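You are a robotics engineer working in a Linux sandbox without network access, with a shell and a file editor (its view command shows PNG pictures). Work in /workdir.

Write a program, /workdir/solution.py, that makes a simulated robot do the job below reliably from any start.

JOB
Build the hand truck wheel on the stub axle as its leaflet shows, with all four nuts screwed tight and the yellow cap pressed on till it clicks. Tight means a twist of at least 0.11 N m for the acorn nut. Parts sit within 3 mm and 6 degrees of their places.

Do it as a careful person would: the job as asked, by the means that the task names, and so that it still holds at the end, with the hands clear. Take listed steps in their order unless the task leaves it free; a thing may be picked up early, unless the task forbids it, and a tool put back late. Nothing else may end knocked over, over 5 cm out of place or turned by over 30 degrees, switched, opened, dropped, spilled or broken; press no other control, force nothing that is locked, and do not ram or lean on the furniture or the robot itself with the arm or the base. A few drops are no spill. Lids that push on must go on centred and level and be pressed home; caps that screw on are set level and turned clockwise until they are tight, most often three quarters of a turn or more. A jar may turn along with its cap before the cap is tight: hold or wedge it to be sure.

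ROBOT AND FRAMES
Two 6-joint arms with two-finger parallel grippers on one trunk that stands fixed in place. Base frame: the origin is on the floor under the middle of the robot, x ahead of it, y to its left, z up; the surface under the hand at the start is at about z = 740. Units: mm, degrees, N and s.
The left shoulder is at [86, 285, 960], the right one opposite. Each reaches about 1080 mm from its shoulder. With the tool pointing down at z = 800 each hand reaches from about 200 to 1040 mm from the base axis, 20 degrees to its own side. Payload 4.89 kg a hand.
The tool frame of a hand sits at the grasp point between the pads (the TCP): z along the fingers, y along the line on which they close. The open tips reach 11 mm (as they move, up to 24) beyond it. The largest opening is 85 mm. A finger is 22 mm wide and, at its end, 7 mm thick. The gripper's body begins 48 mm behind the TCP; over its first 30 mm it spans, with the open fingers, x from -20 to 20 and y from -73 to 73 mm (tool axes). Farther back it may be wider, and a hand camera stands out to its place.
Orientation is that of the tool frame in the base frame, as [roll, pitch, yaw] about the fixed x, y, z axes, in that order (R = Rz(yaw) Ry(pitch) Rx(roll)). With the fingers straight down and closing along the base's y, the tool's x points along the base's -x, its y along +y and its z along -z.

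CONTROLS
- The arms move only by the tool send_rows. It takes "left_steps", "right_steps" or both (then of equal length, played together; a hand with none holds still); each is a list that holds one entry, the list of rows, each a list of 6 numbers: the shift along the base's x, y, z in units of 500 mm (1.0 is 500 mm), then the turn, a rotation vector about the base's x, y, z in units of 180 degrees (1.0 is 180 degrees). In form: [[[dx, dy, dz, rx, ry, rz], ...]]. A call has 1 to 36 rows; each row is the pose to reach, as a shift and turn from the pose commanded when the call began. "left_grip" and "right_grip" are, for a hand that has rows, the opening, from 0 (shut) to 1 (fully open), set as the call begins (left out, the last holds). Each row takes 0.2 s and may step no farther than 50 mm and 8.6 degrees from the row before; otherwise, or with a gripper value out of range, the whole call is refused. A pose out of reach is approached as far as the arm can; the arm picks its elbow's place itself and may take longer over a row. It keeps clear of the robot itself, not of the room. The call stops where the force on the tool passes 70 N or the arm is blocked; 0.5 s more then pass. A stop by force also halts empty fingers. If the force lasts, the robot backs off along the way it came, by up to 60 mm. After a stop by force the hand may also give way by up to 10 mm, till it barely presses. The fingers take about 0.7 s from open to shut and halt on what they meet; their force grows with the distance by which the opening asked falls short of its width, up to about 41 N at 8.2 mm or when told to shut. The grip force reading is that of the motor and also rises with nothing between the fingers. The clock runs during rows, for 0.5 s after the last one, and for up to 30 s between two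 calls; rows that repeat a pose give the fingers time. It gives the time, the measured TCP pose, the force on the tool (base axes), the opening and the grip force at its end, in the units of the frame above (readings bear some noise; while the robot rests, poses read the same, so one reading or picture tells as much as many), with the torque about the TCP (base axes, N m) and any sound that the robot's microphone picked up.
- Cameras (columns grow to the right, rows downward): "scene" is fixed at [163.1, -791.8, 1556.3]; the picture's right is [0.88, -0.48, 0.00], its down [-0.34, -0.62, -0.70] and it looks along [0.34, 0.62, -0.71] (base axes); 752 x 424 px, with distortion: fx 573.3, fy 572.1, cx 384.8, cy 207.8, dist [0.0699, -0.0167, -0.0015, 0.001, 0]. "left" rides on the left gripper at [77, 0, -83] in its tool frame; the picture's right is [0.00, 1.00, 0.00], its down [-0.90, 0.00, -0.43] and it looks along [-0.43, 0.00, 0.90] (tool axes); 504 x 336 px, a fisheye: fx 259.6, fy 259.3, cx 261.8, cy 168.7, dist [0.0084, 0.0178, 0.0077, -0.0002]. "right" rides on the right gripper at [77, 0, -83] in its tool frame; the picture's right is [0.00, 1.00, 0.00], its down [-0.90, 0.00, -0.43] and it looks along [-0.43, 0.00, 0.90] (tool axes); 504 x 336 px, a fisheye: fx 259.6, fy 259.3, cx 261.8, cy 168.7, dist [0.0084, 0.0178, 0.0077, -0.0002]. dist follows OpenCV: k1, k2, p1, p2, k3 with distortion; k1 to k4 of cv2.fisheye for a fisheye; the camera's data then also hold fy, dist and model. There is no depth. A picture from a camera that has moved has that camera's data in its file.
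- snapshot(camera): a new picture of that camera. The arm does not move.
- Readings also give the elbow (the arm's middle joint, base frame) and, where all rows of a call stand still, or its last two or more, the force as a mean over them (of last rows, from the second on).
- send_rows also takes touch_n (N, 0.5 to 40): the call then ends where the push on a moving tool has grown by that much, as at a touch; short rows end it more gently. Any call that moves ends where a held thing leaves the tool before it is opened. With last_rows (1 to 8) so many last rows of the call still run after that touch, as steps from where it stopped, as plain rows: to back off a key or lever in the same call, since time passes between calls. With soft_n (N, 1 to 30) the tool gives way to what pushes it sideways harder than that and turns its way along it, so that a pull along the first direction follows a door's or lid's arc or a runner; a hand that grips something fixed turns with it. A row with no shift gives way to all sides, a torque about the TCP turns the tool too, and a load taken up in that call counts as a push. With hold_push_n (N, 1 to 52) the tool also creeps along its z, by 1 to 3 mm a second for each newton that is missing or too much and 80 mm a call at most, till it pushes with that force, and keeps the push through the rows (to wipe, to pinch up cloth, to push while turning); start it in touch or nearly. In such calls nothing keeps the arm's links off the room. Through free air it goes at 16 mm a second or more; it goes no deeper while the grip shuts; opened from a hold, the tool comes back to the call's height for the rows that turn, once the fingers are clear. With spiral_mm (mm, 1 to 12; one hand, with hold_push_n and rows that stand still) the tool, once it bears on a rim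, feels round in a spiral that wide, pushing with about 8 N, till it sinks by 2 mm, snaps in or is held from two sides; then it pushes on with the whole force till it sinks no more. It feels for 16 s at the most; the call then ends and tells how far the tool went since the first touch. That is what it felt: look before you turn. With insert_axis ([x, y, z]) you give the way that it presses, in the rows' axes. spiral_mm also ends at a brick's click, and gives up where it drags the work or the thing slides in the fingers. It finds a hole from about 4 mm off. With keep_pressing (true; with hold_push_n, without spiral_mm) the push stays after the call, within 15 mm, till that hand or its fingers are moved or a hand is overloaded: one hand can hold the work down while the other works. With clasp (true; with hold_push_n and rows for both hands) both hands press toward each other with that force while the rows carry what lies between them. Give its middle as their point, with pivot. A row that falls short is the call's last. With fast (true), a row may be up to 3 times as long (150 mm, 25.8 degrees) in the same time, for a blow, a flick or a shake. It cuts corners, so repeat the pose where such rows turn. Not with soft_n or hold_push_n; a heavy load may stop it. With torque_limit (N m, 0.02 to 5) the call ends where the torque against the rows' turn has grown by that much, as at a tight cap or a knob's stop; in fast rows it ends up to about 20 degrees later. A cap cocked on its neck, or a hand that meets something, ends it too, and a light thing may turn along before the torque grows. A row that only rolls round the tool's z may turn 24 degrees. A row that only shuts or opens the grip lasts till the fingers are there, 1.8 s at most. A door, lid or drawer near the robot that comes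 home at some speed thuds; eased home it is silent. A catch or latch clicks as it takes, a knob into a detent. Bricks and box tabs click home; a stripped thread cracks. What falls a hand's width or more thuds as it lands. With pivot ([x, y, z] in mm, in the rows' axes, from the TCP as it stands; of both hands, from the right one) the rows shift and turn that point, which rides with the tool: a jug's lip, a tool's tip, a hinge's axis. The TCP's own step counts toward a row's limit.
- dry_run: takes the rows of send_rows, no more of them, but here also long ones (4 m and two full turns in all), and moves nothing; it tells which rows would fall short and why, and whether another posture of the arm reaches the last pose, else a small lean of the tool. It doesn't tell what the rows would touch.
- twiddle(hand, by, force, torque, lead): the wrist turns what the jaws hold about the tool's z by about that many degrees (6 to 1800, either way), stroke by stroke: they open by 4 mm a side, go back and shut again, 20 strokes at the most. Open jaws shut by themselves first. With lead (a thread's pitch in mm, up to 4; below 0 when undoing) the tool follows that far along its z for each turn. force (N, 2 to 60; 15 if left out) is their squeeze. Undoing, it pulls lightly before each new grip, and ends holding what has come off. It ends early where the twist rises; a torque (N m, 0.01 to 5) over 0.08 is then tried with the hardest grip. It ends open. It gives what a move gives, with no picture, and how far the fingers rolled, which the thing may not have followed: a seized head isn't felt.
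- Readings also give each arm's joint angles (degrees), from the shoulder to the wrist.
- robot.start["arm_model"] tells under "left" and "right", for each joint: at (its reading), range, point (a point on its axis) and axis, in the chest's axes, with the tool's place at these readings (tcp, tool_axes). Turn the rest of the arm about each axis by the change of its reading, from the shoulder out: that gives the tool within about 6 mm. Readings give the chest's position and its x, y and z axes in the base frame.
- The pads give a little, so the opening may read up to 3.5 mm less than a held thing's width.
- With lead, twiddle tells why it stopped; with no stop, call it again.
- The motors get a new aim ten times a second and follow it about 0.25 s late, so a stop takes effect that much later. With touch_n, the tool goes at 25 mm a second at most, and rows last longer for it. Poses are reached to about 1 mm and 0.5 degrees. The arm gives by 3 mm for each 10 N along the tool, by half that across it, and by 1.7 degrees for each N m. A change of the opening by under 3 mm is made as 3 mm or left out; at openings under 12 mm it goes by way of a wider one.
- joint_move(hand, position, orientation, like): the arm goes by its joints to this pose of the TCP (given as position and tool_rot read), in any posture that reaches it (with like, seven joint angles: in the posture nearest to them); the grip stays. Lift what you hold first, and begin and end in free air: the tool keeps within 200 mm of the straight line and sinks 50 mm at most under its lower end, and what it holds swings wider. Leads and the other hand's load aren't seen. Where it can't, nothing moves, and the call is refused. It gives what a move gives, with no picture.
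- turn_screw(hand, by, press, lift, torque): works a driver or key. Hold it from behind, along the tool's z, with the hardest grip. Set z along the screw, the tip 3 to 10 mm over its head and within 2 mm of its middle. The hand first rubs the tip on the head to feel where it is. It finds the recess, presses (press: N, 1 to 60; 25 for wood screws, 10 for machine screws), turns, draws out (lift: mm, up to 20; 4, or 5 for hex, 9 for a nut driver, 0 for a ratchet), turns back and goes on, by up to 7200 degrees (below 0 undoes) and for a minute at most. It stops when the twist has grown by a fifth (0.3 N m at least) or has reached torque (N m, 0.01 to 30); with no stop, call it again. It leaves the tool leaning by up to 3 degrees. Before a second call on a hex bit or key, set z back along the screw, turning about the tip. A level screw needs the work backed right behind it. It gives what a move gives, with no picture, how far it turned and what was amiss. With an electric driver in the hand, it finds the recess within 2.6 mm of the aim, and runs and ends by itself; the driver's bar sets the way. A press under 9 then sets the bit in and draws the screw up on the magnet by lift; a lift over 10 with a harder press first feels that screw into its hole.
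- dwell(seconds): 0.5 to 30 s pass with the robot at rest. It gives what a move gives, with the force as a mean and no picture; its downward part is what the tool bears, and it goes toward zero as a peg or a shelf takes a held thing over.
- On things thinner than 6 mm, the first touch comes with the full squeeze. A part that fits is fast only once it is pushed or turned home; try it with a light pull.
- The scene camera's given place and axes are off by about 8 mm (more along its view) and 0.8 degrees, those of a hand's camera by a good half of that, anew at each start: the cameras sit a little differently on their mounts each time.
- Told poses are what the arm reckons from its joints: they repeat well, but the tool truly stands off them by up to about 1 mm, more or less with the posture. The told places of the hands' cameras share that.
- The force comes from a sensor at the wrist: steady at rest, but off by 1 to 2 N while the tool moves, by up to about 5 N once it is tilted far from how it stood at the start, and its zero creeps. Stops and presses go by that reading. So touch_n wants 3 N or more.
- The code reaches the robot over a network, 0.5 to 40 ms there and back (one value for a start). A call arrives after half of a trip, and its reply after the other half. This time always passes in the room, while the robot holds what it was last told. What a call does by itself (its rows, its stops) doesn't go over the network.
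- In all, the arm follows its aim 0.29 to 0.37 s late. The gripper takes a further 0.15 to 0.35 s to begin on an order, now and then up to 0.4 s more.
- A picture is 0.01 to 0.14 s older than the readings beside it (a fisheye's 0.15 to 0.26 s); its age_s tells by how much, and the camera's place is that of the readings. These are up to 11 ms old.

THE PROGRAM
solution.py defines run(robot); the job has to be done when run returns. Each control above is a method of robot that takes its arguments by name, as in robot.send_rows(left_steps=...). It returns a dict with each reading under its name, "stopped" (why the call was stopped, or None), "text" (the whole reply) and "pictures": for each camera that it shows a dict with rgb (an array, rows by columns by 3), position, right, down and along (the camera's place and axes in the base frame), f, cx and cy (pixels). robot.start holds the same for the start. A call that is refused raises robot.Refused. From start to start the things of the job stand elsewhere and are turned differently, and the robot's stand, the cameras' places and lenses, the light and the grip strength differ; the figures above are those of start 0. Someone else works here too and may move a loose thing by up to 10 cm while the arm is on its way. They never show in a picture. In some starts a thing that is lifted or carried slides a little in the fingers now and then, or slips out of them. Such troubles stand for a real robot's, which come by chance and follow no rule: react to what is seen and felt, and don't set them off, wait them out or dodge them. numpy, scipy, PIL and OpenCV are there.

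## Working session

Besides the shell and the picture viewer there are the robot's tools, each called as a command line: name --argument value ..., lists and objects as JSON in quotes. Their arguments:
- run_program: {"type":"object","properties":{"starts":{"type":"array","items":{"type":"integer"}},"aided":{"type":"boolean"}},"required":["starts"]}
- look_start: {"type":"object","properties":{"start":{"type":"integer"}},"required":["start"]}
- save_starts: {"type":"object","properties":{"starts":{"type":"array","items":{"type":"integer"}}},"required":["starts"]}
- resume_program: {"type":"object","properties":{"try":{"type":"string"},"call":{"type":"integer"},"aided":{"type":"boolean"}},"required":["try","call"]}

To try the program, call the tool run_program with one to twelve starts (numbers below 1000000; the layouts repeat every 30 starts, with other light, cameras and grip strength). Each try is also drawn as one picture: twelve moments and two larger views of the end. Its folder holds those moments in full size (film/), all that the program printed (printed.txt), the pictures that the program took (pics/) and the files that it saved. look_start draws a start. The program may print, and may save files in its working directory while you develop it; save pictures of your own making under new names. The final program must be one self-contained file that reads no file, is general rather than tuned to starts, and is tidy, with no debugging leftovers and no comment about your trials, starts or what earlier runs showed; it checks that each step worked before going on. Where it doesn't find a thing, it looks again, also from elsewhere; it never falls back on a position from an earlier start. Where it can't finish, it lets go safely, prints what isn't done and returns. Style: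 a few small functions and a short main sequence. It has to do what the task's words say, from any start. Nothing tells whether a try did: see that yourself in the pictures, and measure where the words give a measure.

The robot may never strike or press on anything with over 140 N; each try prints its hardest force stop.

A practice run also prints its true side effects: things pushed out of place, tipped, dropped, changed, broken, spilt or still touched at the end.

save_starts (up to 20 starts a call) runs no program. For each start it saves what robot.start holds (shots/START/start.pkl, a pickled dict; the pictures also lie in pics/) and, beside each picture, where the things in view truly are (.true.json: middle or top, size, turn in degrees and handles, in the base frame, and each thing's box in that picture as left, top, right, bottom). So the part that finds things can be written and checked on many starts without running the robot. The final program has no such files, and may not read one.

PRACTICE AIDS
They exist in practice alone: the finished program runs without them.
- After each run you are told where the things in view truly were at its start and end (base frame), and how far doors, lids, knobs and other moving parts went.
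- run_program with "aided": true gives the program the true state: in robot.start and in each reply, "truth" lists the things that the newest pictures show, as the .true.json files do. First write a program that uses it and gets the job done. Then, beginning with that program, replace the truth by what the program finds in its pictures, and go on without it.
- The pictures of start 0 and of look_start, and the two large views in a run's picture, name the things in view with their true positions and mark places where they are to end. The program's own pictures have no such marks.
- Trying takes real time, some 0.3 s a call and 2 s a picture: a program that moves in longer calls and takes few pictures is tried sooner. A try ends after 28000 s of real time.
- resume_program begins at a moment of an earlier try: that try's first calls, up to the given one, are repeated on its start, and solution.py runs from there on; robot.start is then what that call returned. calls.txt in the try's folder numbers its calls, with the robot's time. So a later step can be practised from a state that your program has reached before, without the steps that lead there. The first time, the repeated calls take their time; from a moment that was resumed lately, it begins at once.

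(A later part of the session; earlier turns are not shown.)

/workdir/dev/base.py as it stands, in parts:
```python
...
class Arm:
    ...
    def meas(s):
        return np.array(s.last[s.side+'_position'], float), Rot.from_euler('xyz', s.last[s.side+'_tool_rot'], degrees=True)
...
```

```bash
cd /workdir
cat > dev/meas.py <<'E'
import numpy as np, cv2, pickle
from scipy.spatial.transform import Rotation as Rot
from scipy.optimize import least_squares
from scipy.ndimage import map_coordinates
class Pic:
    def __init__(s,p,mount=np.zeros(6)):
        s.p=p; s.rgb=p['rgb']; s.lab=cv2.cvtColor(cv2.GaussianBlur(s.rgb.astype(np.float32)/255,(0,0),0.5),cv2.COLOR_RGB2Lab)
        A=np.array([p['right'],p['down'],p['along']]).T
        s.A0=Rot.from_matrix(A).as_matrix(); s.o0=np.array(p['position']); s.set(mount)
    def set(s,m):
        s.o=s.o0+s.A0@m[:3]; s.A=s.A0@Rot.from_rotvec(m[3:6],degrees=True).as_matrix()
    def px(s,P):
        d=(np.asarray(P,float)-s.o)@s.A; p=s.p
        r=np.hypot(d[...,0],d[...,1]); th=np.arctan2(r,d[...,2]); k=p['dist']; t2=th*th
        f=th*(1+t2*(k[0]+t2*(k[1]+t2*(k[2]+t2*k[3]))))/np.maximum(r,1e-9)
        return np.stack([p['cx']+p['f']*d[...,0]*f, p['cy']+p['fy']*d[...,1]*f],-1)
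    def plane(s,o,u,v,w,h,res):
        a=(np.arange(int(w/res))*res-w/2); b=(np.arange(int(h/res))*res-h/2)
        P=np.asarray(o)+a[None,:,None]*np.asarray(u)+b[:,None,None]*np.asarray(v)
        q=s.px(P).astype(np.float32)
        return cv2.remap(s.rgb,q[...,0],q[...,1],cv2.INTER_CUBIC)
    def edges(s,P,T,rng):
        q=s.px(P); t=s.px(P+0.1*T)-q; t/=np.linalg.norm(t,axis=1,keepdims=True); n=t[:,::-1]*[1,-1]
        d=np.arange(-rng-0.75,rng+0.76,0.25)
        S=(q[:,None]+d[None,:,None]*n[:,None])
        v=np.stack([map_coordinates(s.lab[...,c],[S[...,1],S[...,0]],order=3 if rng<3 else 1,mode='nearest') for c in range(3)],-1)
        g=np.linalg.norm(v[:,4:]-v[:,:-4],axis=-1); d=d[2:-2]
        i=g[:,1:-1].argmax(1)+1; k=np.arange(len(i))
        a,b,c=g[k,i-1],g[k,i],g[k,i+1]
        off=d[i]+0.25*np.clip(0.5*(a-c)/np.minimum(a-2*b+c,-1e-6),-1,1)
        ok=(b>4)&(b>=a)&(b>=c)&(q[:,0]>3)&(q[:,0]<500)&(q[:,1]>3)&(q[:,1]<332)
        return q+off[:,None]*n,n,ok*1.0
def load(f,m=np.zeros(6)): return Pic(pickle.load(open(f,'rb'))[0],m)
def circ(c,r,n=60):
    a=np.linspace(0,2*np.pi,n,endpoint=False); u=np.c_[np.cos(a),np.sin(a),0*a]
    return np.asarray(c)+r*u, np.c_[-u[:,1],u[:,0],0*a]
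E
cat > dev/cal1.py <<'E'
import sys; sys.path.insert(0,'dev')
from meas import *; from show import mont
pics=[load(f'runs/005_start0/cal{k}.pkl') for k in range(11)]
def model(x):
    c=np.array([x[6],x[7],x[9]]); R=Rot.from_euler('z',x[8],degrees=True); w,h=x[10],x[11]
    t=np.linspace(-.95,.95,30); o=np.ones(30)
    P=np.r_[np.c_[w*t,h*o,0*t],np.c_[w*t,-h*o,0*t],np.c_[w*o,h*t,0*t],np.c_[-w*o,h*t,0*t]]
    T=np.repeat([[1,0,0],[1,0,0],[0,1,0],[0,1,0]],30,0).astype(float)
    N=np.repeat([[0,1,0],[0,-1,0],[1,0,0],[-1,0,0]],30,0).astype(float)
    return R.apply(P)+c,R.apply(T),R.apply(N)
def sil(x,p):
    P,T,N=model(x)
    front=((p.o0-P)*N).sum(1)>0
    P=P.copy(); P[front,2]=740
    return P,T
x=np.array([0,0,0,0,0,0,555,-100,0,748,55,75.])
for rng in (16,10,6,3,2,1.5):
    for p in pics: p.set(x[:6])
    for p in pics:
        p.lab0=getattr(p,'lab0',p.lab.copy()); p.lab=p.lab0*[0.0 if rng>3 else 1,1,1]
    E=[p.edges(*sil(x,p),rng) for p in pics]
    def res(x):
        out=[]
        for p,(q,n,w) in zip(pics,E):
            p.set(x[:6]); out.append(((p.px(sil(x,p)[0])-q)*n).sum(1)*w)
        return np.concatenate(out)
    r=least_squares(res,x,loss='cauchy',f_scale=max(0.3,rng/6)); x=r.x
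    print(x.round(2),np.median(abs(r.fun)))
print([round(float(np.median(abs(f))),2) for f in r.fun.reshape(11,-1)])
np.save('out/mount0.npy',x[:6])
for p in pics: p.set(x[:6])
ims=[p.plane([x[6],x[7],748],[0,-1,0],[-1,0,0],200,160,0.5) for p in pics]
mont(ims,4,'out/a.png')
E
python3 dev/cal1.py
```

```text
[ 2.0800e+00  9.0000e-02  6.2000e-01 -1.0000e-01 -2.0000e-02  3.4000e-01
  5.6536e+02 -9.9300e+01 -1.3000e-01  7.4688e+02  4.9840e+01  6.9800e+01] 0.13331180326928704
[ 1.9800e+00 -4.6000e-01 -1.8000e-01 -2.2000e-01  1.0000e-02  2.8000e-01
  5.6550e+02 -9.9270e+01 -7.0000e-02  7.4692e+02  4.9930e+01  6.9980e+01] 0.18094148090628162
[ 1.9700e+00 -4.6000e-01 -3.0000e-01 -2.3000e-01  1.0000e-02  2.8000e-01
  5.6551e+02 -9.9270e+01 -7.0000e-02  7.4694e+02  4.9950e+01  7.0000e+01] 0.1830283254141049
[ 1.9300e+00 -1.7000e-01  4.0000e-02 -1.7000e-01  2.0000e-02  3.2000e-01
  5.6550e+02 -9.9260e+01 -8.0000e-02  7.4684e+02  5.0050e+01  7.0040e+01] 0.17982088954400138
[ 1.9200e+00  1.0000e-02 -1.4000e-01 -1.6000e-01  2.0000e-02  3.1000e-01
  5.6550e+02 -9.9260e+01 -8.0000e-02  7.4716e+02  5.0030e+01  6.9990e+01] 0.14673914435352536
[ 1.9200e+00  3.0000e-02 -1.7000e-01 -1.5000e-01  2.0000e-02  3.1000e-01
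  5.6551e+02 -9.9260e+01 -8.0000e-02  7.4719e+02  5.0030e+01  6.9990e+01] 0.14225081373841422
[0.21, 0.14, 0.2, 0.13, 0.12, 0.12, 0.06, 0.19, 0.19, 0.16, 0.12]
```

View /workdir/out/a.png

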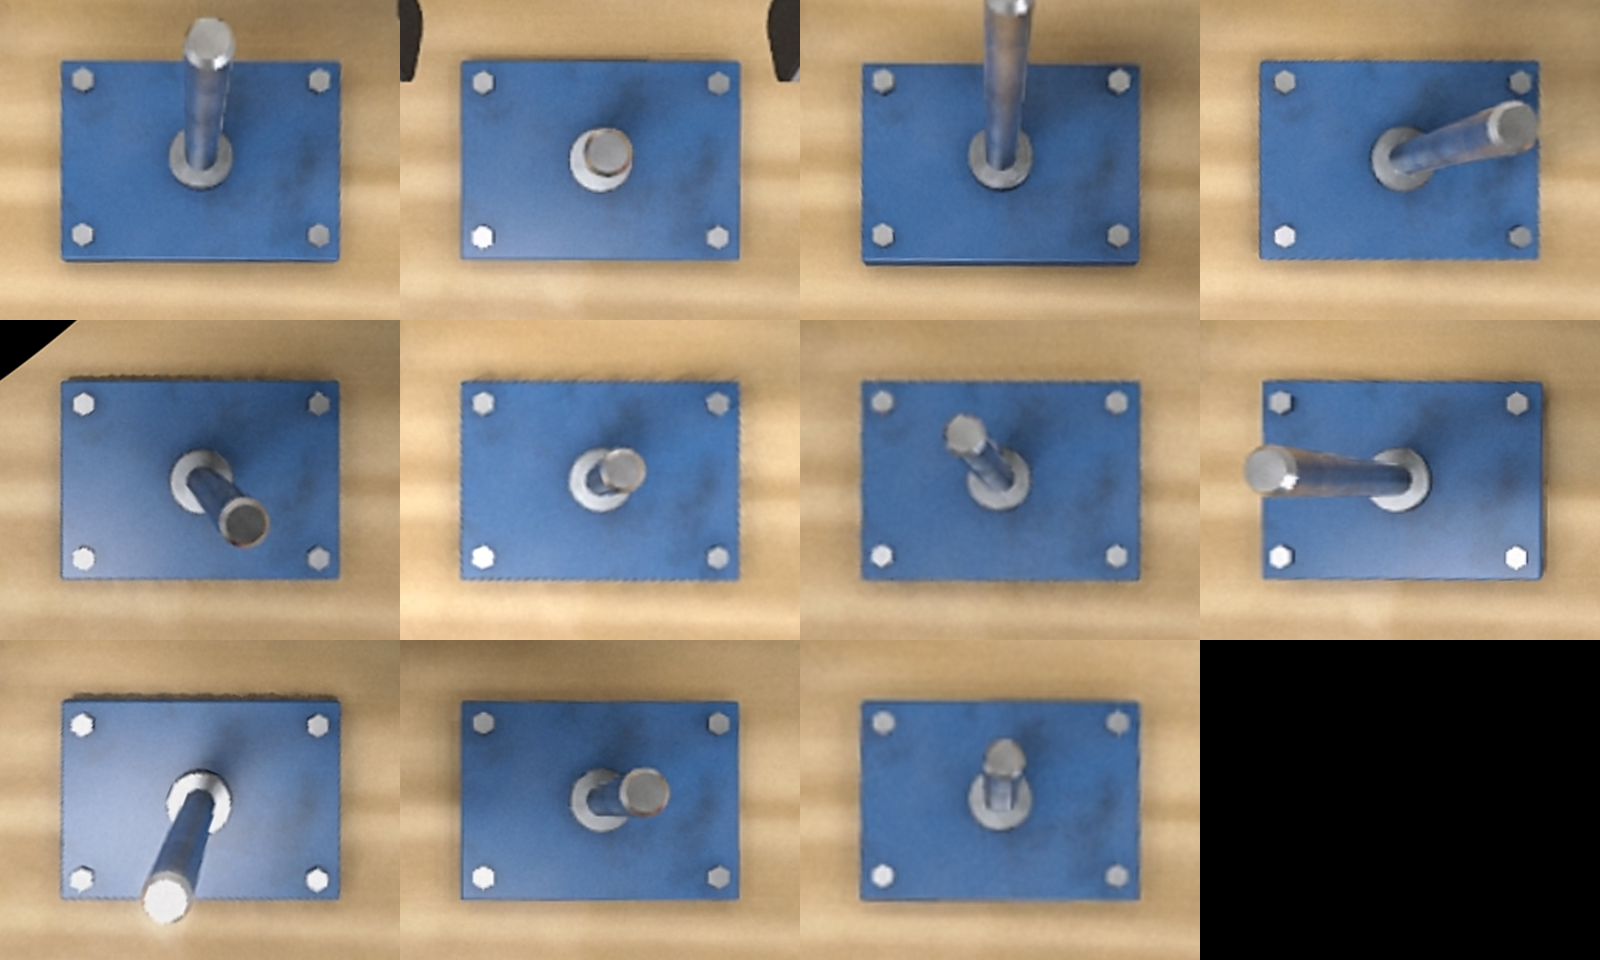

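```bash
cd /workdir; cat > dev/geo.py <<'E'
import sys; sys.path.insert(0,'dev')
from meas import *; from show import mont
np.set_printoptions(suppress=True,precision=2)
m=np.load('out/mount0.npy')
def ev(p,P,T):
    q=p.px(P); t=p.px(P+0.1*T)-q; t/=np.linalg.norm(t,axis=-1,keepdims=True); n=t[...,::-1]*[1,-1]
    f=lambda S: np.stack([map_coordinates(p.lab[...,c],[S[...,1],S[...,0]],order=1,mode='nearest') for c in range(3)],-1)
    return np.sqrt(np.linalg.norm(f(q+.5*n)-f(q-.5*n),axis=-1))
def rz(names,c,rmax,zr,run='runs/004_start0',mm=m,top=8,rmin=2):
    pics=[load(f'{run}/{n}.pkl',mm) for n in names]
    rs=np.arange(rmin,rmax,0.25); zs=np.arange(*zr,0.5)
    a=np.linspace(0,2*np.pi,72,endpoint=False); u=np.c_[np.cos(a),np.sin(a),0*a]; T=np.c_[-u[:,1],u[:,0],0*a]
    def M(c):
        P=np.array([c[0],c[1],740])+rs[None,:,None,None]*u+zs[:,None,None,None]*np.array([0,0,1])
        return np.prod([ev(p,P,T).mean(-1) for p in pics],0)**(1/len(pics))
    # centre by best peak
    S=M(c); iz,ir=np.unravel_index(S.argmax(),S.shape)
    from scipy.optimize import minimize
    f=lambda x:-np.prod([ev(p,np.array([x[0],x[1],740+x[3]])+x[2]*u,T).mean() for p in pics])
    x0=np.array([c[0],c[1],rs[ir],zs[iz]])
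    x=minimize(f,x0,method='Nelder-Mead',options=dict(initial_simplex=np.vstack([x0,x0+0.5*np.eye(4)]))).x
    S=M(x)
    from scipy.ndimage import maximum_filter
    pk=np.argwhere(S==maximum_filter(S,(7,5)))
    pk=sorted(pk,key=lambda i:-S[tuple(i)])[:top]
    print(names,x[:2],'; '.join(f'r{rs[j]} z{zs[i]} ({S[i,j]:.1f})' for i,j in pk))
    ims=[]
    for p in pics[:2]:
        q=p.px([x[0],x[1],740+np.mean(zr)]); h=int(np.linalg.norm(p.px([x[0],x[1]+rmax,740+np.mean(zr)])-q)*1.15); h=max(h,int(np.linalg.norm(p.px([x[0]+rmax,x[1],740+np.mean(zr)])-q)*1.15))
        k=400/(2*h); A=np.array([[k,0,200-k*q[0]],[0,k,200-k*q[1]]])
        im=cv2.warpAffine(p.rgb,A,(400,400),flags=cv2.INTER_CUBIC)
        for n,(i,j) in enumerate(pk):
            for w in p.px(np.array([x[0],x[1],740+zs[i]])+rs[j]*u[::2]): cv2.circle(im,tuple(int(v) for v in A@[*w,1]),1,[(0,255,0),(0,255,255),(255,0,255),(0,0,255),(255,255,0),(255,255,255),(0,0,0),(255,128,0),(0,128,0),(128,128,255)][n],-1)
        ims.append(im[::-1,::-1])
    return ims
if __name__=='__main__':
  I=[]
  I+=rz(['hub_t','hub_s'],[365,-105],66,(-1,56),top=10)
  I+=rz(['plate_t','plate_s'],[433,-301],66,(-1,15))
  I+=rz(['cap_t','cap_s'],[595,-384],20,(-1,24),top=3)
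  I+=rz(['sleeve_t','sleeve_s'],[604,-504],16,(-1,26),top=4)
  I+=rz(['bear_t','bear_s'],[875,-421],22,(-1,14),top=5)
  I+=rz(['wash_t','wash_s'],[730,-342],20,(10,20),top=3)
  I+=rz(['collar_t','collar_s'],[702,-16],17,(-1,19),top=4)
  I+=rz(['tire_t','tire_s'],[651,138],104,(-1,56),mm=np.zeros(6),top=5,rmin=40)
  rz([f'cal{k}' for k in range(10)],[565.5,-99.26],18,(5,105),run='runs/005_start0',top=8)
  mont(I,4,'out/a.png')
E
python3 dev/geo.py
```

```text
['hub_t', 'hub_s'] [ 365.34 -104.09] r18.25 z46.0 (3.8); r52.75 z32.0 (3.6); r63.0 z0.5 (3.3); r19.75 z45.5 (3.1); r20.0 z33.5 (3.1); r16.5 z47.0 (2.8); r16.75 z45.0 (2.7); r59.5 z11.5 (2.7); r20.25 z30.0 (2.7); r60.5 z8.5 (2.7)
['plate_t', 'plate_s'] [ 432.9 -299.9] r62.5 z10.0 (3.6); r50.25 z10.0 (3.6); r21.5 z11.0 (3.5); r22.25 z-0.5 (2.7); r53.5 z0.0 (2.6); r24.0 z10.0 (2.5); r65.75 z2.0 (2.5); r47.25 z12.0 (2.4)
['cap_t', 'cap_s'] [ 595.49 -383.09] r15.25 z12.5 (3.0); r16.25 z1.5 (2.5); r12.5 z18.0 (1.9)
['sleeve_t', 'sleeve_s'] [ 604.55 -503.04] r8.25 z23.5 (3.8); r11.75 z23.0 (2.8); r8.75 z14.0 (2.3); r7.5 z14.5 (2.2)
['bear_t', 'bear_s'] [ 875.13 -421.07] r15.5 z9.5 (3.6); r9.5 z9.0 (3.5); r9.5 z5.0 (2.9); r9.5 z13.0 (2.9); r10.25 z1.0 (2.7)
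['wash_t', 'wash_s'] [ 729.73 -341.37] r8.25 z17.0 (3.4); r16.0 z16.5 (2.7); r6.25 z15.5 (2.5)
['collar_t', 'collar_s'] [701.7  -15.69] r13.0 z15.0 (3.5); r13.0 z1.0 (2.8); r8.25 z15.0 (2.1); r9.25 z18.5 (1.9)
['tire_t', 'tire_s'] [642.89 137.56] r100.25 z41.0 (3.0); r93.75 z55.0 (2.2); r96.25 z49.5 (2.2); r97.0 z48.0 (2.2); r95.25 z52.0 (2.2)
['cal0', 'cal1', 'cal2', 'cal3', 'cal4', 'cal5', 'cal6', 'cal7', 'cal8', 'cal9'] [565.57 -99.5 ] r8.0 z94.5 (3.2); r15.5 z12.5 (3.1); r6.5 z97.5 (2.6); r7.75 z13.5 (2.5); r8.25 z72.0 (1.9); r8.25 z52.0 (1.8); r13.0 z42.0 (1.6); r2.5 z84.0 (1.5)
```

View /workdir/out/a.png

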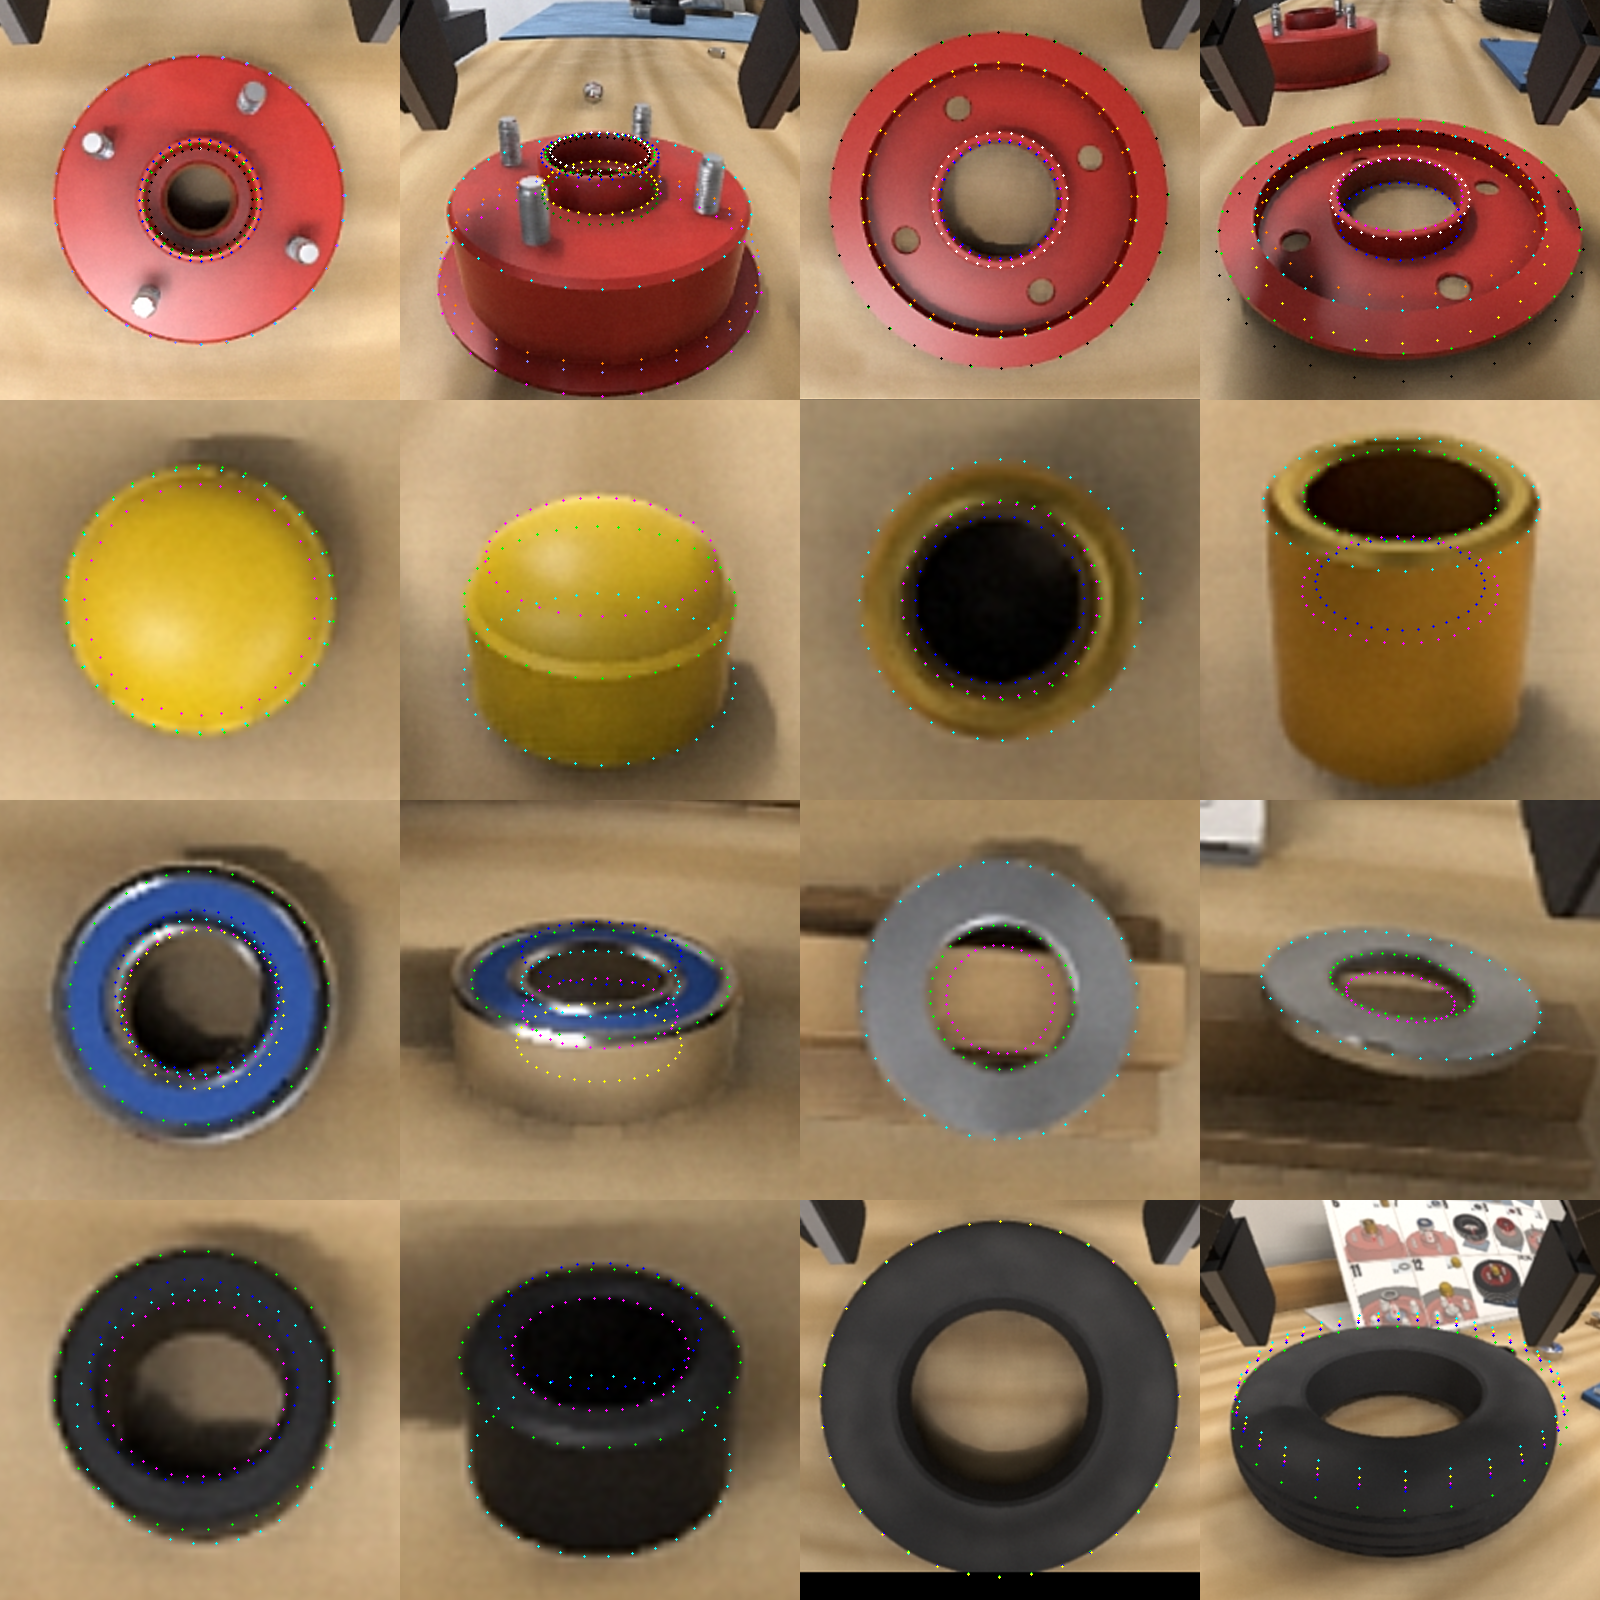

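```bash
cd /workdir
cat > dev/geo2.py <<'E'
import sys; sys.path.insert(0,'dev')
from geo import *
from scipy.optimize import minimize
a=np.linspace(0,2*np.pi,36,endpoint=False); u=np.c_[np.cos(a),np.sin(a),0*a]; T=np.c_[-u[:,1],u[:,0],0*a]
def four(names,c,Rs,rs,zs):
    pics=[load(f'runs/004_start0/{n}.pkl',m) for n in names]
    def f(x):
        b=np.radians(x[0]+np.arange(4)*90); C=np.array([x[4],x[5],740+x[3]])+x[1]*np.c_[np.cos(b),np.sin(b),0*b]
        return -np.prod([ev(p,C[:,None]+x[2]*u,T).mean() for p in pics])
    G=[np.array([y,R,r,z,*c]) for y in np.arange(0,90,1.5) for R in Rs for r in rs for z in zs]
    x0=min(G,key=f); r=minimize(f,x0,method='Nelder-Mead',options=dict(initial_simplex=np.vstack([x0,x0+0.5*np.eye(6)])))
    print(names,r.x,r.fun)
four(['hub_t','hub_s'],[365.3,-104.1],[34,35,36,37,38],[3.5],[53])
four(['plate_t','plate_s'],[432.9,-299.9],[34,35,36,37,38],[5],[1.5])
import json
for s in range(30):
    d=pickle.load(open(f'shots/{s}/start.pkl','rb')); p=Pic(d['pictures']['right'])
    im=p.plane([650,-150,748],[1,0,0],[0,1,0],500,600,1).astype(int)
    M=((im[...,2]>im[...,0]*1.3)&(im[...,2]>50)).astype(np.uint8)
    n,l,st,_=cv2.connectedComponentsWithStats(M); k=1+st[1:,4].argmax()
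    (x,y),(w,h),an=cv2.minAreaRect(np.argwhere(l==k)[:,::-1].astype(np.float32))
    x+=400;y-=450
    print(s,round(x),round(y),round(w),round(h),round(an),'dR',round(np.hypot(x-60,y+420)),'dL',round(np.hypot(x-60,y-420)),end=' | ')
I=[]
for n in ['nut_t','nut_s2']:
    p=load(f'runs/004_start0/{n}.pkl'); c=np.array([532,345,747.])
    ax=np.array([np.cos(np.radians(-29)),np.sin(np.radians(-29)),0]); w=c-p.o; v=np.cross(w,ax); v/=np.linalg.norm(v)
    im=p.plane(c,ax,v,50,40,0.1)
    for k in range(0,500,50): im[:8,k]=255; im[k%400,:8]=255
    I.append(im)
p=load('runs/004_start0/nut_s3.pkl'); ax=np.array([np.cos(np.radians(72)),np.sin(np.radians(72)),0]); c=np.array([647,422,747.])+ax*11
I.append(p.plane(c,np.cross(ax,[0,0,1]),[0,0,-1],50,40,0.1))
mont(I,3,'out/a.png')
E
python3 dev/geo2.py
```

```text
['hub_t', 'hub_s'] [  62.08   38.28    3.12   52.06  365.3  -104.11] -14.832618713378906
['plate_t', 'plate_s'] [  23.78   38.36    4.62    1.13  432.8  -299.89] -11.221400260925293
0 564 -102 138 98 90 dR 596 dL 726 | 1 611 -47 99 139 0 dR 666 dL 722 | 2 722 -212 134 96 90 dR 694 dL 915 | 3 562 -154 95 135 0 dR 568 dL 762 | 4 607 -198 139 97 90 dR 590 dL 825 | 5 560 -99 99 140 0 dR 595 dL 721 | 6 617 -156 181 100 90 dR 616 dL 802 | 7 608 -150 140 99 90 dR 611 dL 791 | 8 564 -2 140 98 90 dR 655 dL 657 | 9 717 -110 137 98 90 dR 726 dL 844 | 10 664 -97 138 99 90 dR 685 dL 795 | 11 600 -144 141 99 90 dR 606 dL 781 | 12 563 -204 137 96 89 dR 547 dL 801 | 13 560 -147 94 136 1 dR 570 dL 756 | 14 564 0 141 99 90 dR 657 dL 656 | 15 571 -154 136 96 90 dR 576 dL 769 | 16 568 -152 135 95 90 dR 575 dL 766 | 17 710 -97 136 98 89 dR 726 dL 831 | 18 666 -156 100 138 0 dR 661 dL 836 | 19 562 -152 138 98 90 dR 569 dL 761 | 20 656 -56 135 96 90 dR 699 dL 762 | 21 664 -8 137 96 90 dR 731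 dL 740 | 22 661 -2 136 95 90 dR 732 dL 735 | 23 562 -50 135 95 90 dR 624 dL 687 | 24 568 -203 138 97 90 dR 553 dL 804 | 25 610 2 138 98 90 dR 693 dL 691 | 26 661 -152 134 96 90 dR 658 dL 830 | 27 570 -60 136 96 89 dR 624 dL 700 | 28 572 -106 137 97 89 dR 600 dL 734 | 29 617 -158 138 98 90 dR 616 dL 803 | 
```

View /workdir/out/a.png

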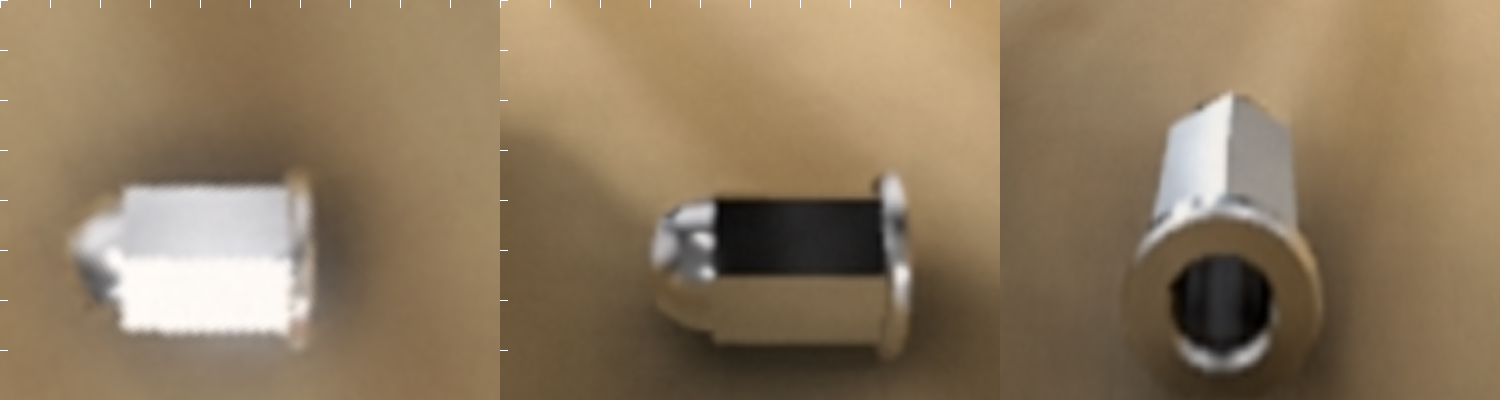

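```bash
cd /workdir
cat > dev/motion.py <<'E'
import numpy as np, cv2, pickle, time
from scipy.spatial.transform import Rotation as Rot
np.set_printoptions(suppress=True, precision=2, linewidth=200)
TABLE = 740.0
UP = np.array([0., 0., 1.])

def unit(v):
    return v / np.linalg.norm(v, axis=-1, keepdims=True)

def turn(axis, degrees):
    return Rot.from_rotvec(np.asarray(axis, float) * degrees, degrees=True).as_matrix()

def down(yaw=0., lean=0.):
    return turn(UP, yaw) @ turn([0, 1, 0], 180 - lean)

def reach(gap):
    return np.interp(gap, [15, 25, 35, 50, 70, 85], [24.1, 23.9, 23.2, 20.8, 16.2, 10.8])

class Arm:
    def __init__(self, robot, side):
        self.robot, self.side = robot, side
        self.sign = 1 if side == 'right' else -1
        self.base = np.add(robot.start['chest position'], robot.start['arm_model'][side]['point'][0])
        self.reply = robot.start
        self.p, self.R = self.measured()
    def read(self, key):
        return np.array(self.reply[f'{self.side}_{key}'], float)
    def measured(self):
        return self.read('position'), Rot.from_euler('xyz', self.read('tool_rot'), degrees=True).as_matrix()
    def wrist(self, p, z):
        w = p - 242 * z - self.base
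        a = np.arctan2(w[1], w[0]) - self.sign * np.arcsin(min(1, 134 / np.hypot(*w[:2])))
        m = np.array([-np.sin(a), np.cos(a), 0])
        return w + self.base, m, unit(np.cross(z, m))
    def roll(self, p, R):
        u = self.wrist(p, R[:, 2])[2]
        return np.degrees(np.arctan2(u @ R[:, 1], -u @ R[:, 0]))
    def play(self, poses, grip=None, **options):
        while poses:
            part, poses = poses[:36], poses[36:]
            rows = [[*((p - self.p) / 500), *(Rot.from_matrix(R @ self.R.T).as_rotvec() / np.pi)] for p, R in part]
            call = {f'{self.side}_steps': [rows], **options}
            if grip is not None:
                call[f'{self.side}_grip'] = float(np.clip(grip / 85, 0, 1))
            self.reply = self.robot.send_rows(**call)
            if self.reply['stopped'] or 'out of reach' in self.reply['text'] or 'hold_push_n' in options or 'soft_n' in options:
                self.p, self.R = self.measured()
                return False
            self.p, self.R = part[-1]
        return True
    def line(self, p=None, R=None, step=45., hold=0, **options):
        p = self.p if p is None else np.array(p, float)
        w = Rot.from_matrix((self.R if R is None else R) @ self.R.T).as_rotvec(degrees=True)
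        n = int(max(np.linalg.norm(p - self.p) / step, np.linalg.norm(w) / 8)) + 1
        poses = [(self.p + (p - self.p) * t, turn(w, t) @ self.R) for t in np.arange(1, n + 1) / n]
        return self.play(poses + poses[-1:] * hold, **options)
    def fly(self, p, R, **options):
        p = np.array(p, float)
        r0, r1 = self.roll(self.p, self.R), self.roll(p, R)
        def pose(t):
            q, z = self.p + (p - self.p) * t, unit(self.R[:, 2] * (1 - t) + R[:, 2] * t)
            x = turn(z, r0 + (r1 - r0) * t) @ -self.wrist(q, z)[2]
            return q, np.column_stack([x, np.cross(z, x), z])
        n = int(np.linalg.norm(p - self.p) / 45) + 1
        while True:
            poses = [pose(t) for t in np.arange(n + 1) / n]
            if all(Rot.from_matrix(a[1].T @ b[1]).magnitude() < np.radians(8.3) for a, b in zip(poses, poses[1:])):
                return self.play(poses[1:], **options)
            n += 1
    def travel(self, p, R, height=900., **options):
        p = np.array(p, float)
        poses = []
        if self.p[2] < height - 1: self.line([*self.p[:2], height])
        self.fly([*p[:2], max(height, p[2])], R, **options)
        if p[2] < height: self.line(p)
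    def log(self, tag):
        r = self.reply
        extra = {k: v for k, v in r.items() if not k.startswith(('left_', 'right_', 'chest')) and 'joints allow' not in k and k not in ('text', 'pictures', 'truth', 't', 'stopped')}
        print(f"{tag:14s} t{r['t']:.0f} p{self.read('position')} F{self.read('contact_force')} T{self.read('wrist_torque')} gap {self.read('finger_gap')} gf {self.read('grip_force')}", (r['stopped'] or '')[:110], extra or '')
    def snap(self, name=None, cam=None):
        r = self.robot.snapshot(camera=cam or self.side)
        p = r['pictures'][cam or self.side]
        if name: pickle.dump((p, {k: v for k, v in r.items() if k != 'pictures'}), open(name + '.pkl', 'wb'))
        self.truth = r.get('truth')
        return p
    def near(self, name, c):
        ts = [t for t in self.truth if name in t['name']]
        t = min(ts, key=lambda t: np.hypot(t['centre'][0] - c[0], t['centre'][1] - c[1])) if ts else None
        print('    TRUTH', t and (t['name'], t['centre'], t['yaw'], t['tilt'], t['foot_top_z']))
        return t
E
cat dev/motion.py > solution.py; cat >> solution.py <<'E'

AX = np.array([565.5, -99.3])
def do(A, name, c, width, tipz, seat, yaw=0, yaw2=None, foot=0, opening=None, minz=792):
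    yaw2 = yaw if yaw2 is None else yaw2
    z = TABLE + tipz + reach(width)
    A.travel([*c, z + 30], down(yaw), grip=opening or width + 16)
    A.line([*c, z], hold=1); A.log(name + ' at')
    A.line(grip=0); A.log('shut')
    A.line([*c, 900], hold=2); A.log('lifted')
    below = z - TABLE - foot
    A.travel([*AX, TABLE + 103 + below], down(yaw2)); A.line(hold=2); A.log('over')
    A.snap(name + '_over'); A.near(name[:-1], AX)
    goal = max(minz, TABLE + seat + below - 2)
    A.line([*AX, goal], step=5, touch_n=6); A.log('down'); print('    part foot at', A.read('position')[2] - below - TABLE, 'seat', seat)
    A.line(grip=width + 8); A.log('open')
    A.line([*AX, 900]); A.snap(name + '_done'); A.near(name[:-1], AX)

def run(robot):
    A = Arm(robot,'right'); B = Arm(robot,'left')
    B.fly([450,560,1100], down())
    do(A, 'collar1', [701.7, -15.7], 26, 5, 12)
    do(A, 'washer1', [729.8, -277.6], 32, 11, 28, yaw=90, yaw2=0, foot=14)
    do(A, 'bearing1', [695, -85.8], 35, 2, 31)
    do(A, 'hub1', [365.3, -104.3], 40, 36.5, 31, yaw=17, yaw2=0)
    do(A, 'sleeve1', [604.4, -503.3], 23, 14, 42)
    do(A, 'bearing2', [875.1, -421.1], 35, 4, 66)
E
```

```text
(no output)
```

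run_program --starts '[0]' --aided true

```text
start 0: the program ran to its end; ended at 105 s after 78 calls; force stops 0; side effects: none; picture: runs/006_start0/film.png
truly, at the start (base frame, mm): axle collar middle [702.0, -16.0, 748.0], turned 174.0 degrees; axle washer middle [730.0, -278.0, 755.0], turned -90.0 degrees; ball bearing middle [695.0, -86.0, 745.0], turned -16.0 degrees; wheel hub middle [365.0, -105.0, 766.0], turned 107.0 degrees; spacer sleeve middle [604.0, -504.0, 752.0], turned 86.0 degrees; ball bearing middle [875.0, -421.0, 745.0], turned 177.0 degrees; foam tire middle [651.0, 138.0, 766.0], turned -107.0 degrees; rim plate middle [433.0, -301.0, 746.0], turned 69.0 degrees; axle washer middle [730.0, -342.0, 755.0], turned -90.0 degrees; acorn nut middle [532.0, 345.0, 747.0], turned -119.0 degrees; acorn nut middle [647.0, 422.0, 747.0], turned -18.0 degrees; acorn nut middle [362.0, 109.0, 747.0], turned 2.0 degrees; acorn nut middle [773.0, 322.0, 747.0], turned -59.0 degrees; axle cap middle [595.0, -384.0, 751.0], turned -178.0 degrees; wheel leaflet middle [896.0, -114.0, 873.0], turned -88.0 degrees
truly, at the end (base frame, mm): axle collar middle [565.0, -100.0, 762.0], turned 172.0 degrees; axle washer middle [565.0, -100.0, 771.0], turned -177.0 degrees; ball bearing middle [565.0, -100.0, 778.0], turned -15.0 degrees; wheel hub middle [565.0, -99.0, 799.0], turned 90.0 degrees; ball bearing middle [565.0, -100.0, 813.0], turned 180.0 degrees; foam tire middle [651.0, 138.0, 766.0], turned -107.0 degrees; rim plate middle [433.0, -301.0, 746.0], turned 69.0 degrees; axle washer middle [730.0, -342.0, 755.0], turned -90.0 degrees; acorn nut middle [532.0, 345.0, 747.0], turned -119.0 degrees; acorn nut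 middle [647.0, 422.0, 747.0], turned -18.0 degrees; acorn nut middle [362.0, 109.0, 747.0], turned 2.0 degrees; acorn nut middle [773.0, 322.0, 747.0], turned -59.0 degrees; axle cap middle [595.0, -384.0, 751.0], turned -178.0 degrees; wheel leaflet middle [896.0, -114.0, 873.0], turned -88.0 degrees; filter cover middle [540.0, 810.0, 773.0], turned -90.0 degrees
d in row 15 (right hand)': "the force on the tool changed by as much as was asked; the commanded pose now lies on the row's line, as far along as the tool got"}
    part foot at 32.80000000000007 seat 31
open           t66 p[565.8 -98.8 831.8] F[-0.6  0.7  0.2] T[-0.09 -0.09  0.01] gap 48.4 gf 0.2  
    TRUTH ('wheel hub', [565.0, -99.0, 799.0], 90.0, 0, [773.0, 825.0])
sleeve1 at     t74 p[ 604.1 -503.   778.2] F[-0.9  0.2  0.7] T[-0.03 -0.14  0.01] gap 39.6 gf 0.1  
shut           t76 p[ 604.1 -503.   778.5] F[-0.6  0.6  1.4] T[-0.09 -0.05  0.01] gap 22.8 gf 40.5  
lifted         t77 p[ 605.  -503.3  900.1] F[-0.2  0.2 -0.5] T[-0.03 -0.03  0.01] gap 22.8 gf 40.6  
over           t82 p[565.4 -99.4 881.6] F[-0.6  0.8  0. ] T[-0.11 -0.08  0.02] gap 22.8 gf 40.4  
    TRUTH ('spacer sleeve', [566.0, -99.0, 855.0], 86.0, 0, [843.0, 868.0])
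down           t84 p[565.1 -99.9 842.9] F[-0.6  0.5  1.4] T[-0.04 -0.08  0.01] gap 22.8 gf 41.2 stopped in row 10 (right hand): the force on the tool changed by as much as was asked; the commanded pose now  {'stopped in row 10 (right hand)': "the force on the tool changed by as much as was asked; the commanded pose now lies on the row's line, as far along as the tool got"}
    part foot at 64.95999999999992 seat 42
open           t85 p[565.1 -99.9 842.9] F[-0.2  0.7  0.6] T[-0.1  -0.03  0.02] gap 31.6 gf 0.1  
    TRUTH ('spacer sleeve', [565.0, -100.0, 796.0], 82.0, 0, [784.0, 808.0])
bearing2 at    t92 p[ 875.7 -420.8  766.3] F[-0.8  0.6  0. ] T[-0.09 -0.13  0.  ] gap 50.8 gf 0.1  
shut           t94 p[ 875.7 -420.7  766.4] F[-0.8  0.8  0.1] T[-0.11 -0.12  0.01] gap 34.4 gf 41.0  
lifted         t96 p[ 875.4 -420.7  899.9] F[-0.7  0.3 -0.3] T[-0.06 -0.1   0.  ] gap 34.4 gf 41.2  
over           t101 p[565.6 -99.1 870.3] F[-0.6 -0.1 -0.4] T[ 0.   -0.08  0.01] gap 34.4 gf 40.7  
    TRUTH ('ball bearing', [565.0, -99.0, 849.0], 177.0, 0, [844.0, 855.0])
down           t103 p[566.3 -99.4 842.2] F[-1.3  0.1  1. ] T[-0.06 -0.04  0.03] gap 34.4 gf 41.0 stopped in row 8 (right hand): the force on the tool changed by as much as was asked; the commanded pose now l {'stopped in row 8 (right hand)': "the force on the tool changed by as much as was asked; the commanded pose now lies on the row's line, as far along as the tool got"}
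    part foot at 75.0 seat 66
open           t104 p[566.8 -98.6 842.2] F[-0.5  0.   0.2] T[-0.01 -0.08  0.03] gap 43.3 gf 0.1  
    TRUTH ('ball bearing', [565.0, -100.0, 778.0], -15.0, 0, [773.0, 784.0])
```

```bash
cd /workdir; cat $(ls -d runs/* | tail -1)/printed.txt | cut -c1-250
```

```text
collar1 at     t6 p[701.7 -15.4 769.1] F[-0.4  0.1  0.5] T[-0.01 -0.05  0.  ] gap 42.0 gf 0.0  
shut           t7 p[701.8 -15.4 769.3] F[-0.4  0.   0.4] T[-0.01 -0.06  0.  ] gap 25.6 gf 41.2  
lifted         t9 p[701.3 -15.7 900.2] F[-0.5  0.4  0.1] T[-0.06 -0.08 -0.02] gap 25.6 gf 40.7  
over           t12 p[565.6 -99.4 872.1] F[-0.3  0.3 -0.1] T[-0.05 -0.05  0.01] gap 25.6 gf 40.7  
    TRUTH ('axle collar', [565.0, -100.0, 851.0], 174.0, 0, [843.0, 859.0])
down           t16 p[565.2 -99.7 792.3] F[-1.   0.2  0.1] T[-0.05 -0.09  0.02] gap 25.6 gf 41.1  
    part foot at 23.469999999999914 seat 12
open           t17 p[565.3 -99.7 792.3] F[-0.5  0.6  0.2] T[-0.08 -0.06  0.02] gap 34.9 gf 0.2  
    TRUTH ('axle collar', [565.0, -100.0, 762.0], 172.0, 0, [754.0, 770.0])
washer1 at     t24 p[ 729.4 -277.3  774.7] F[-0.4  0.4 -0.1] T[-0.06 -0.04  0.02] gap 48.4 gf 0.1  
shut           t26 p[ 729.5 -277.3  774.8] F[-0.4  0.6 -0.3] T[-0.08 -0.05  0.03] gap 32.1 gf 40.5  
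lifted         t27 p[ 729.7 -277.5  900.2] F[-0.8  0.6 -0.7] T[-0.08 -0.12 -0.01] gap 32.1 gf 39.7  
over           t32 p[565.7 -99.1 863.6] F[-0.6  0.1 -0.2] T[-0.02 -0.09  0.01] gap 32.1 gf 40.3  
    TRUTH ('axle washer', [565.0, -99.0, 844.0], 180.0, 1, [843.0, 846.0])
down           t33 p[565.8 -99.7 855.1] F[-1.   0.6 -0.5] T[-0.08 -0.15  0.  ] gap 32.1 gf 39.9 stopped in row 4 (right hand): the force on the tool changed by as much as was asked; the commanded pose now l {'stopped in row 4 (right hand)': "the forc
    part foot at 94.69000000000005 seat 28
open           t34 p[565.7 -99.6 855.2] F[-0.8  0.6 -0.2] T[-0.08 -0.13  0.  ] gap 40.7 gf 0.1  
    TRUTH ('axle washer', [565.0, -100.0, 771.0], -177.0, 0, [770.0, 773.0])
bearing1 at    t39 p[694.5 -85.6 765.2] F[-0.4  0.5  0.3] T[-0.08 -0.07  0.02] gap 51.7 gf 0.2  
shut           t41 p[694.6 -85.5 765.3] F[-0.3  0.4  0.2] T[-0.08 -0.05  0.01] gap 33.6 gf 39.2  
lifted         t42 p[694.6 -85.5 900.3] F[-0.5  0.2 -0.4] T[-0.02 -0.07 -0.02] gap 33.6 gf 40.2  
over           t46 p[565.3 -99.  868.3] F[-0.8  0.4 -0.1] T[-0.04 -0.12  0.02] gap 33.6 gf 40.0  
    TRUTH ('ball bearing', [566.0, -99.0, 849.0], -16.0, 0, [843.0, 854.0])
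down           t49 p[564.9 -99.3 798.1] F[-1.2  0.   1. ] T[-0.12 -0.05  0.02] gap 33.6 gf 39.8 stopped in row 15 (right hand): the force on the tool changed by as much as was asked; the commanded pose now  {'stopped in row 15 (right hand)': "the for
    part foot at 32.89999999999998 seat 31
open           t50 p[565.5 -98.6 798.1] F[-0.1  0.3  0.2] T[-0.03 -0.02  0.01] gap 43.5 gf 0.1  
    TRUTH ('ball bearing', [565.0, -100.0, 778.0], -16.0, 0, [773.0, 784.0])
hub1 at        t55 p[ 365.7 -104.   799.2] F[-0.6  0.3 -0.1] T[-0.05 -0.07  0.01] gap 56.4 gf 0.1  
shut           t57 p[ 365.7 -104.2  799.3] F[-1.5 -0.2  1.7] T[ 0.35 -0.12  0.02] gap 40.7 gf 40.5  
lifted         t59 p[ 365.2 -104.1  900.4] F[-0.2  0.4 -3. ] T[-0.05 -0.05  0.  ] gap 40.7 gf 40.9  
over           t61 p[565.6 -99.2 901.9] F[-0.4  0.5 -2.6] T[-0.07 -0.07  0.02] gap 40.7 gf 40.4  
    TRUTH ('wheel hub', [565.0, -99.0, 869.0], 90.0, 0, [842.0, 896.0])
down           t65 p[565.8 -98.8 831.7] F[-0.5  0.4 -2. ] T[-0.07 -0.12  0.  ] gap 40.7 gf 40.4 stopped in row 15 (right hand): the force on the tool changed by as much as was asked; the commanded pose now  {'stopped in row 15 (right hand)': "the for
    part foot at 32.80000000000007 seat 31
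open           t66 p[565.8 -98.8 831.8] F[-0.6  0.7  0.2] T[-0.09 -0.09  0.01] gap 48.4 gf 0.2  
    TRUTH ('wheel hub', [565.0, -99.0, 799.0], 90.0, 0, [773.0, 825.0])
sleeve1 at     t74 p[ 604.1 -503.   778.2] F[-0.9  0.2  0.7] T[-0.03 -0.14  0.01] gap 39.6 gf 0.1  
shut           t76 p[ 604.1 -503.   778.5] F[-0.6  0.6  1.4] T[-0.09 -0.05  0.01] gap 22.8 gf 40.5  
lifted         t77 p[ 605.  -503.3  900.1] F[-0.2  0.2 -0.5] T[-0.03 -0.03  0.01] gap 22.8 gf 40.6  
over           t82 p[565.4 -99.4 881.6] F[-0.6  0.8  0. ] T[-0.11 -0.08  0.02] gap 22.8 gf 40.4  
    TRUTH ('spacer sleeve', [566.0, -99.0, 855.0], 86.0, 0, [843.0, 868.0])
down           t84 p[565.1 -99.9 842.9] F[-0.6  0.5  1.4] T[-0.04 -0.08  0.01] gap 22.8 gf 41.2 stopped in row 10 (right hand): the force on the tool changed by as much as was asked; the commanded pose now  {'stopped in row 10 (right hand)': "the for
    part foot at 64.95999999999992 seat 42
open           t85 p[565.1 -99.9 842.9] F[-0.2  0.7  0.6] T[-0.1  -0.03  0.02] gap 31.6 gf 0.1  
    TRUTH ('spacer sleeve', [565.0, -100.0, 796.0], 82.0, 0, [784.0, 808.0])
bearing2 at    t92 p[ 875.7 -420.8  766.3] F[-0.8  0.6  0. ] T[-0.09 -0.13  0.  ] gap 50.8 gf 0.1  
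shut           t94 p[ 875.7 -420.7  766.4] F[-0.8  0.8  0.1] T[-0.11 -0.12  0.01] gap 34.4 gf 41.0  
lifted         t96 p[ 875.4 -420.7  899.9] F[-0.7  0.3 -0.3] T[-0.06 -0.1   0.  ] gap 34.4 gf 41.2  
over           t101 p[565.6 -99.1 870.3] F[-0.6 -0.1 -0.4] T[ 0.   -0.08  0.01] gap 34.4 gf 40.7  
    TRUTH ('ball bearing', [565.0, -99.0, 849.0], 177.0, 0, [844.0, 855.0])
down           t103 p[566.3 -99.4 842.2] F[-1.3  0.1  1. ] T[-0.06 -0.04  0.03] gap 34.4 gf 41.0 stopped in row 8 (right hand): the force on the tool changed by as much as was asked; the commanded pose now l {'stopped in row 8 (right hand)': "the for
    part foot at 75.0 seat 66
open           t104 p[566.8 -98.6 842.2] F[-0.5  0.   0.2] T[-0.01 -0.08  0.03] gap 43.3 gf 0.1  
    TRUTH ('ball bearing', [565.0, -100.0, 778.0], -15.0, 0, [773.0, 784.0])
```

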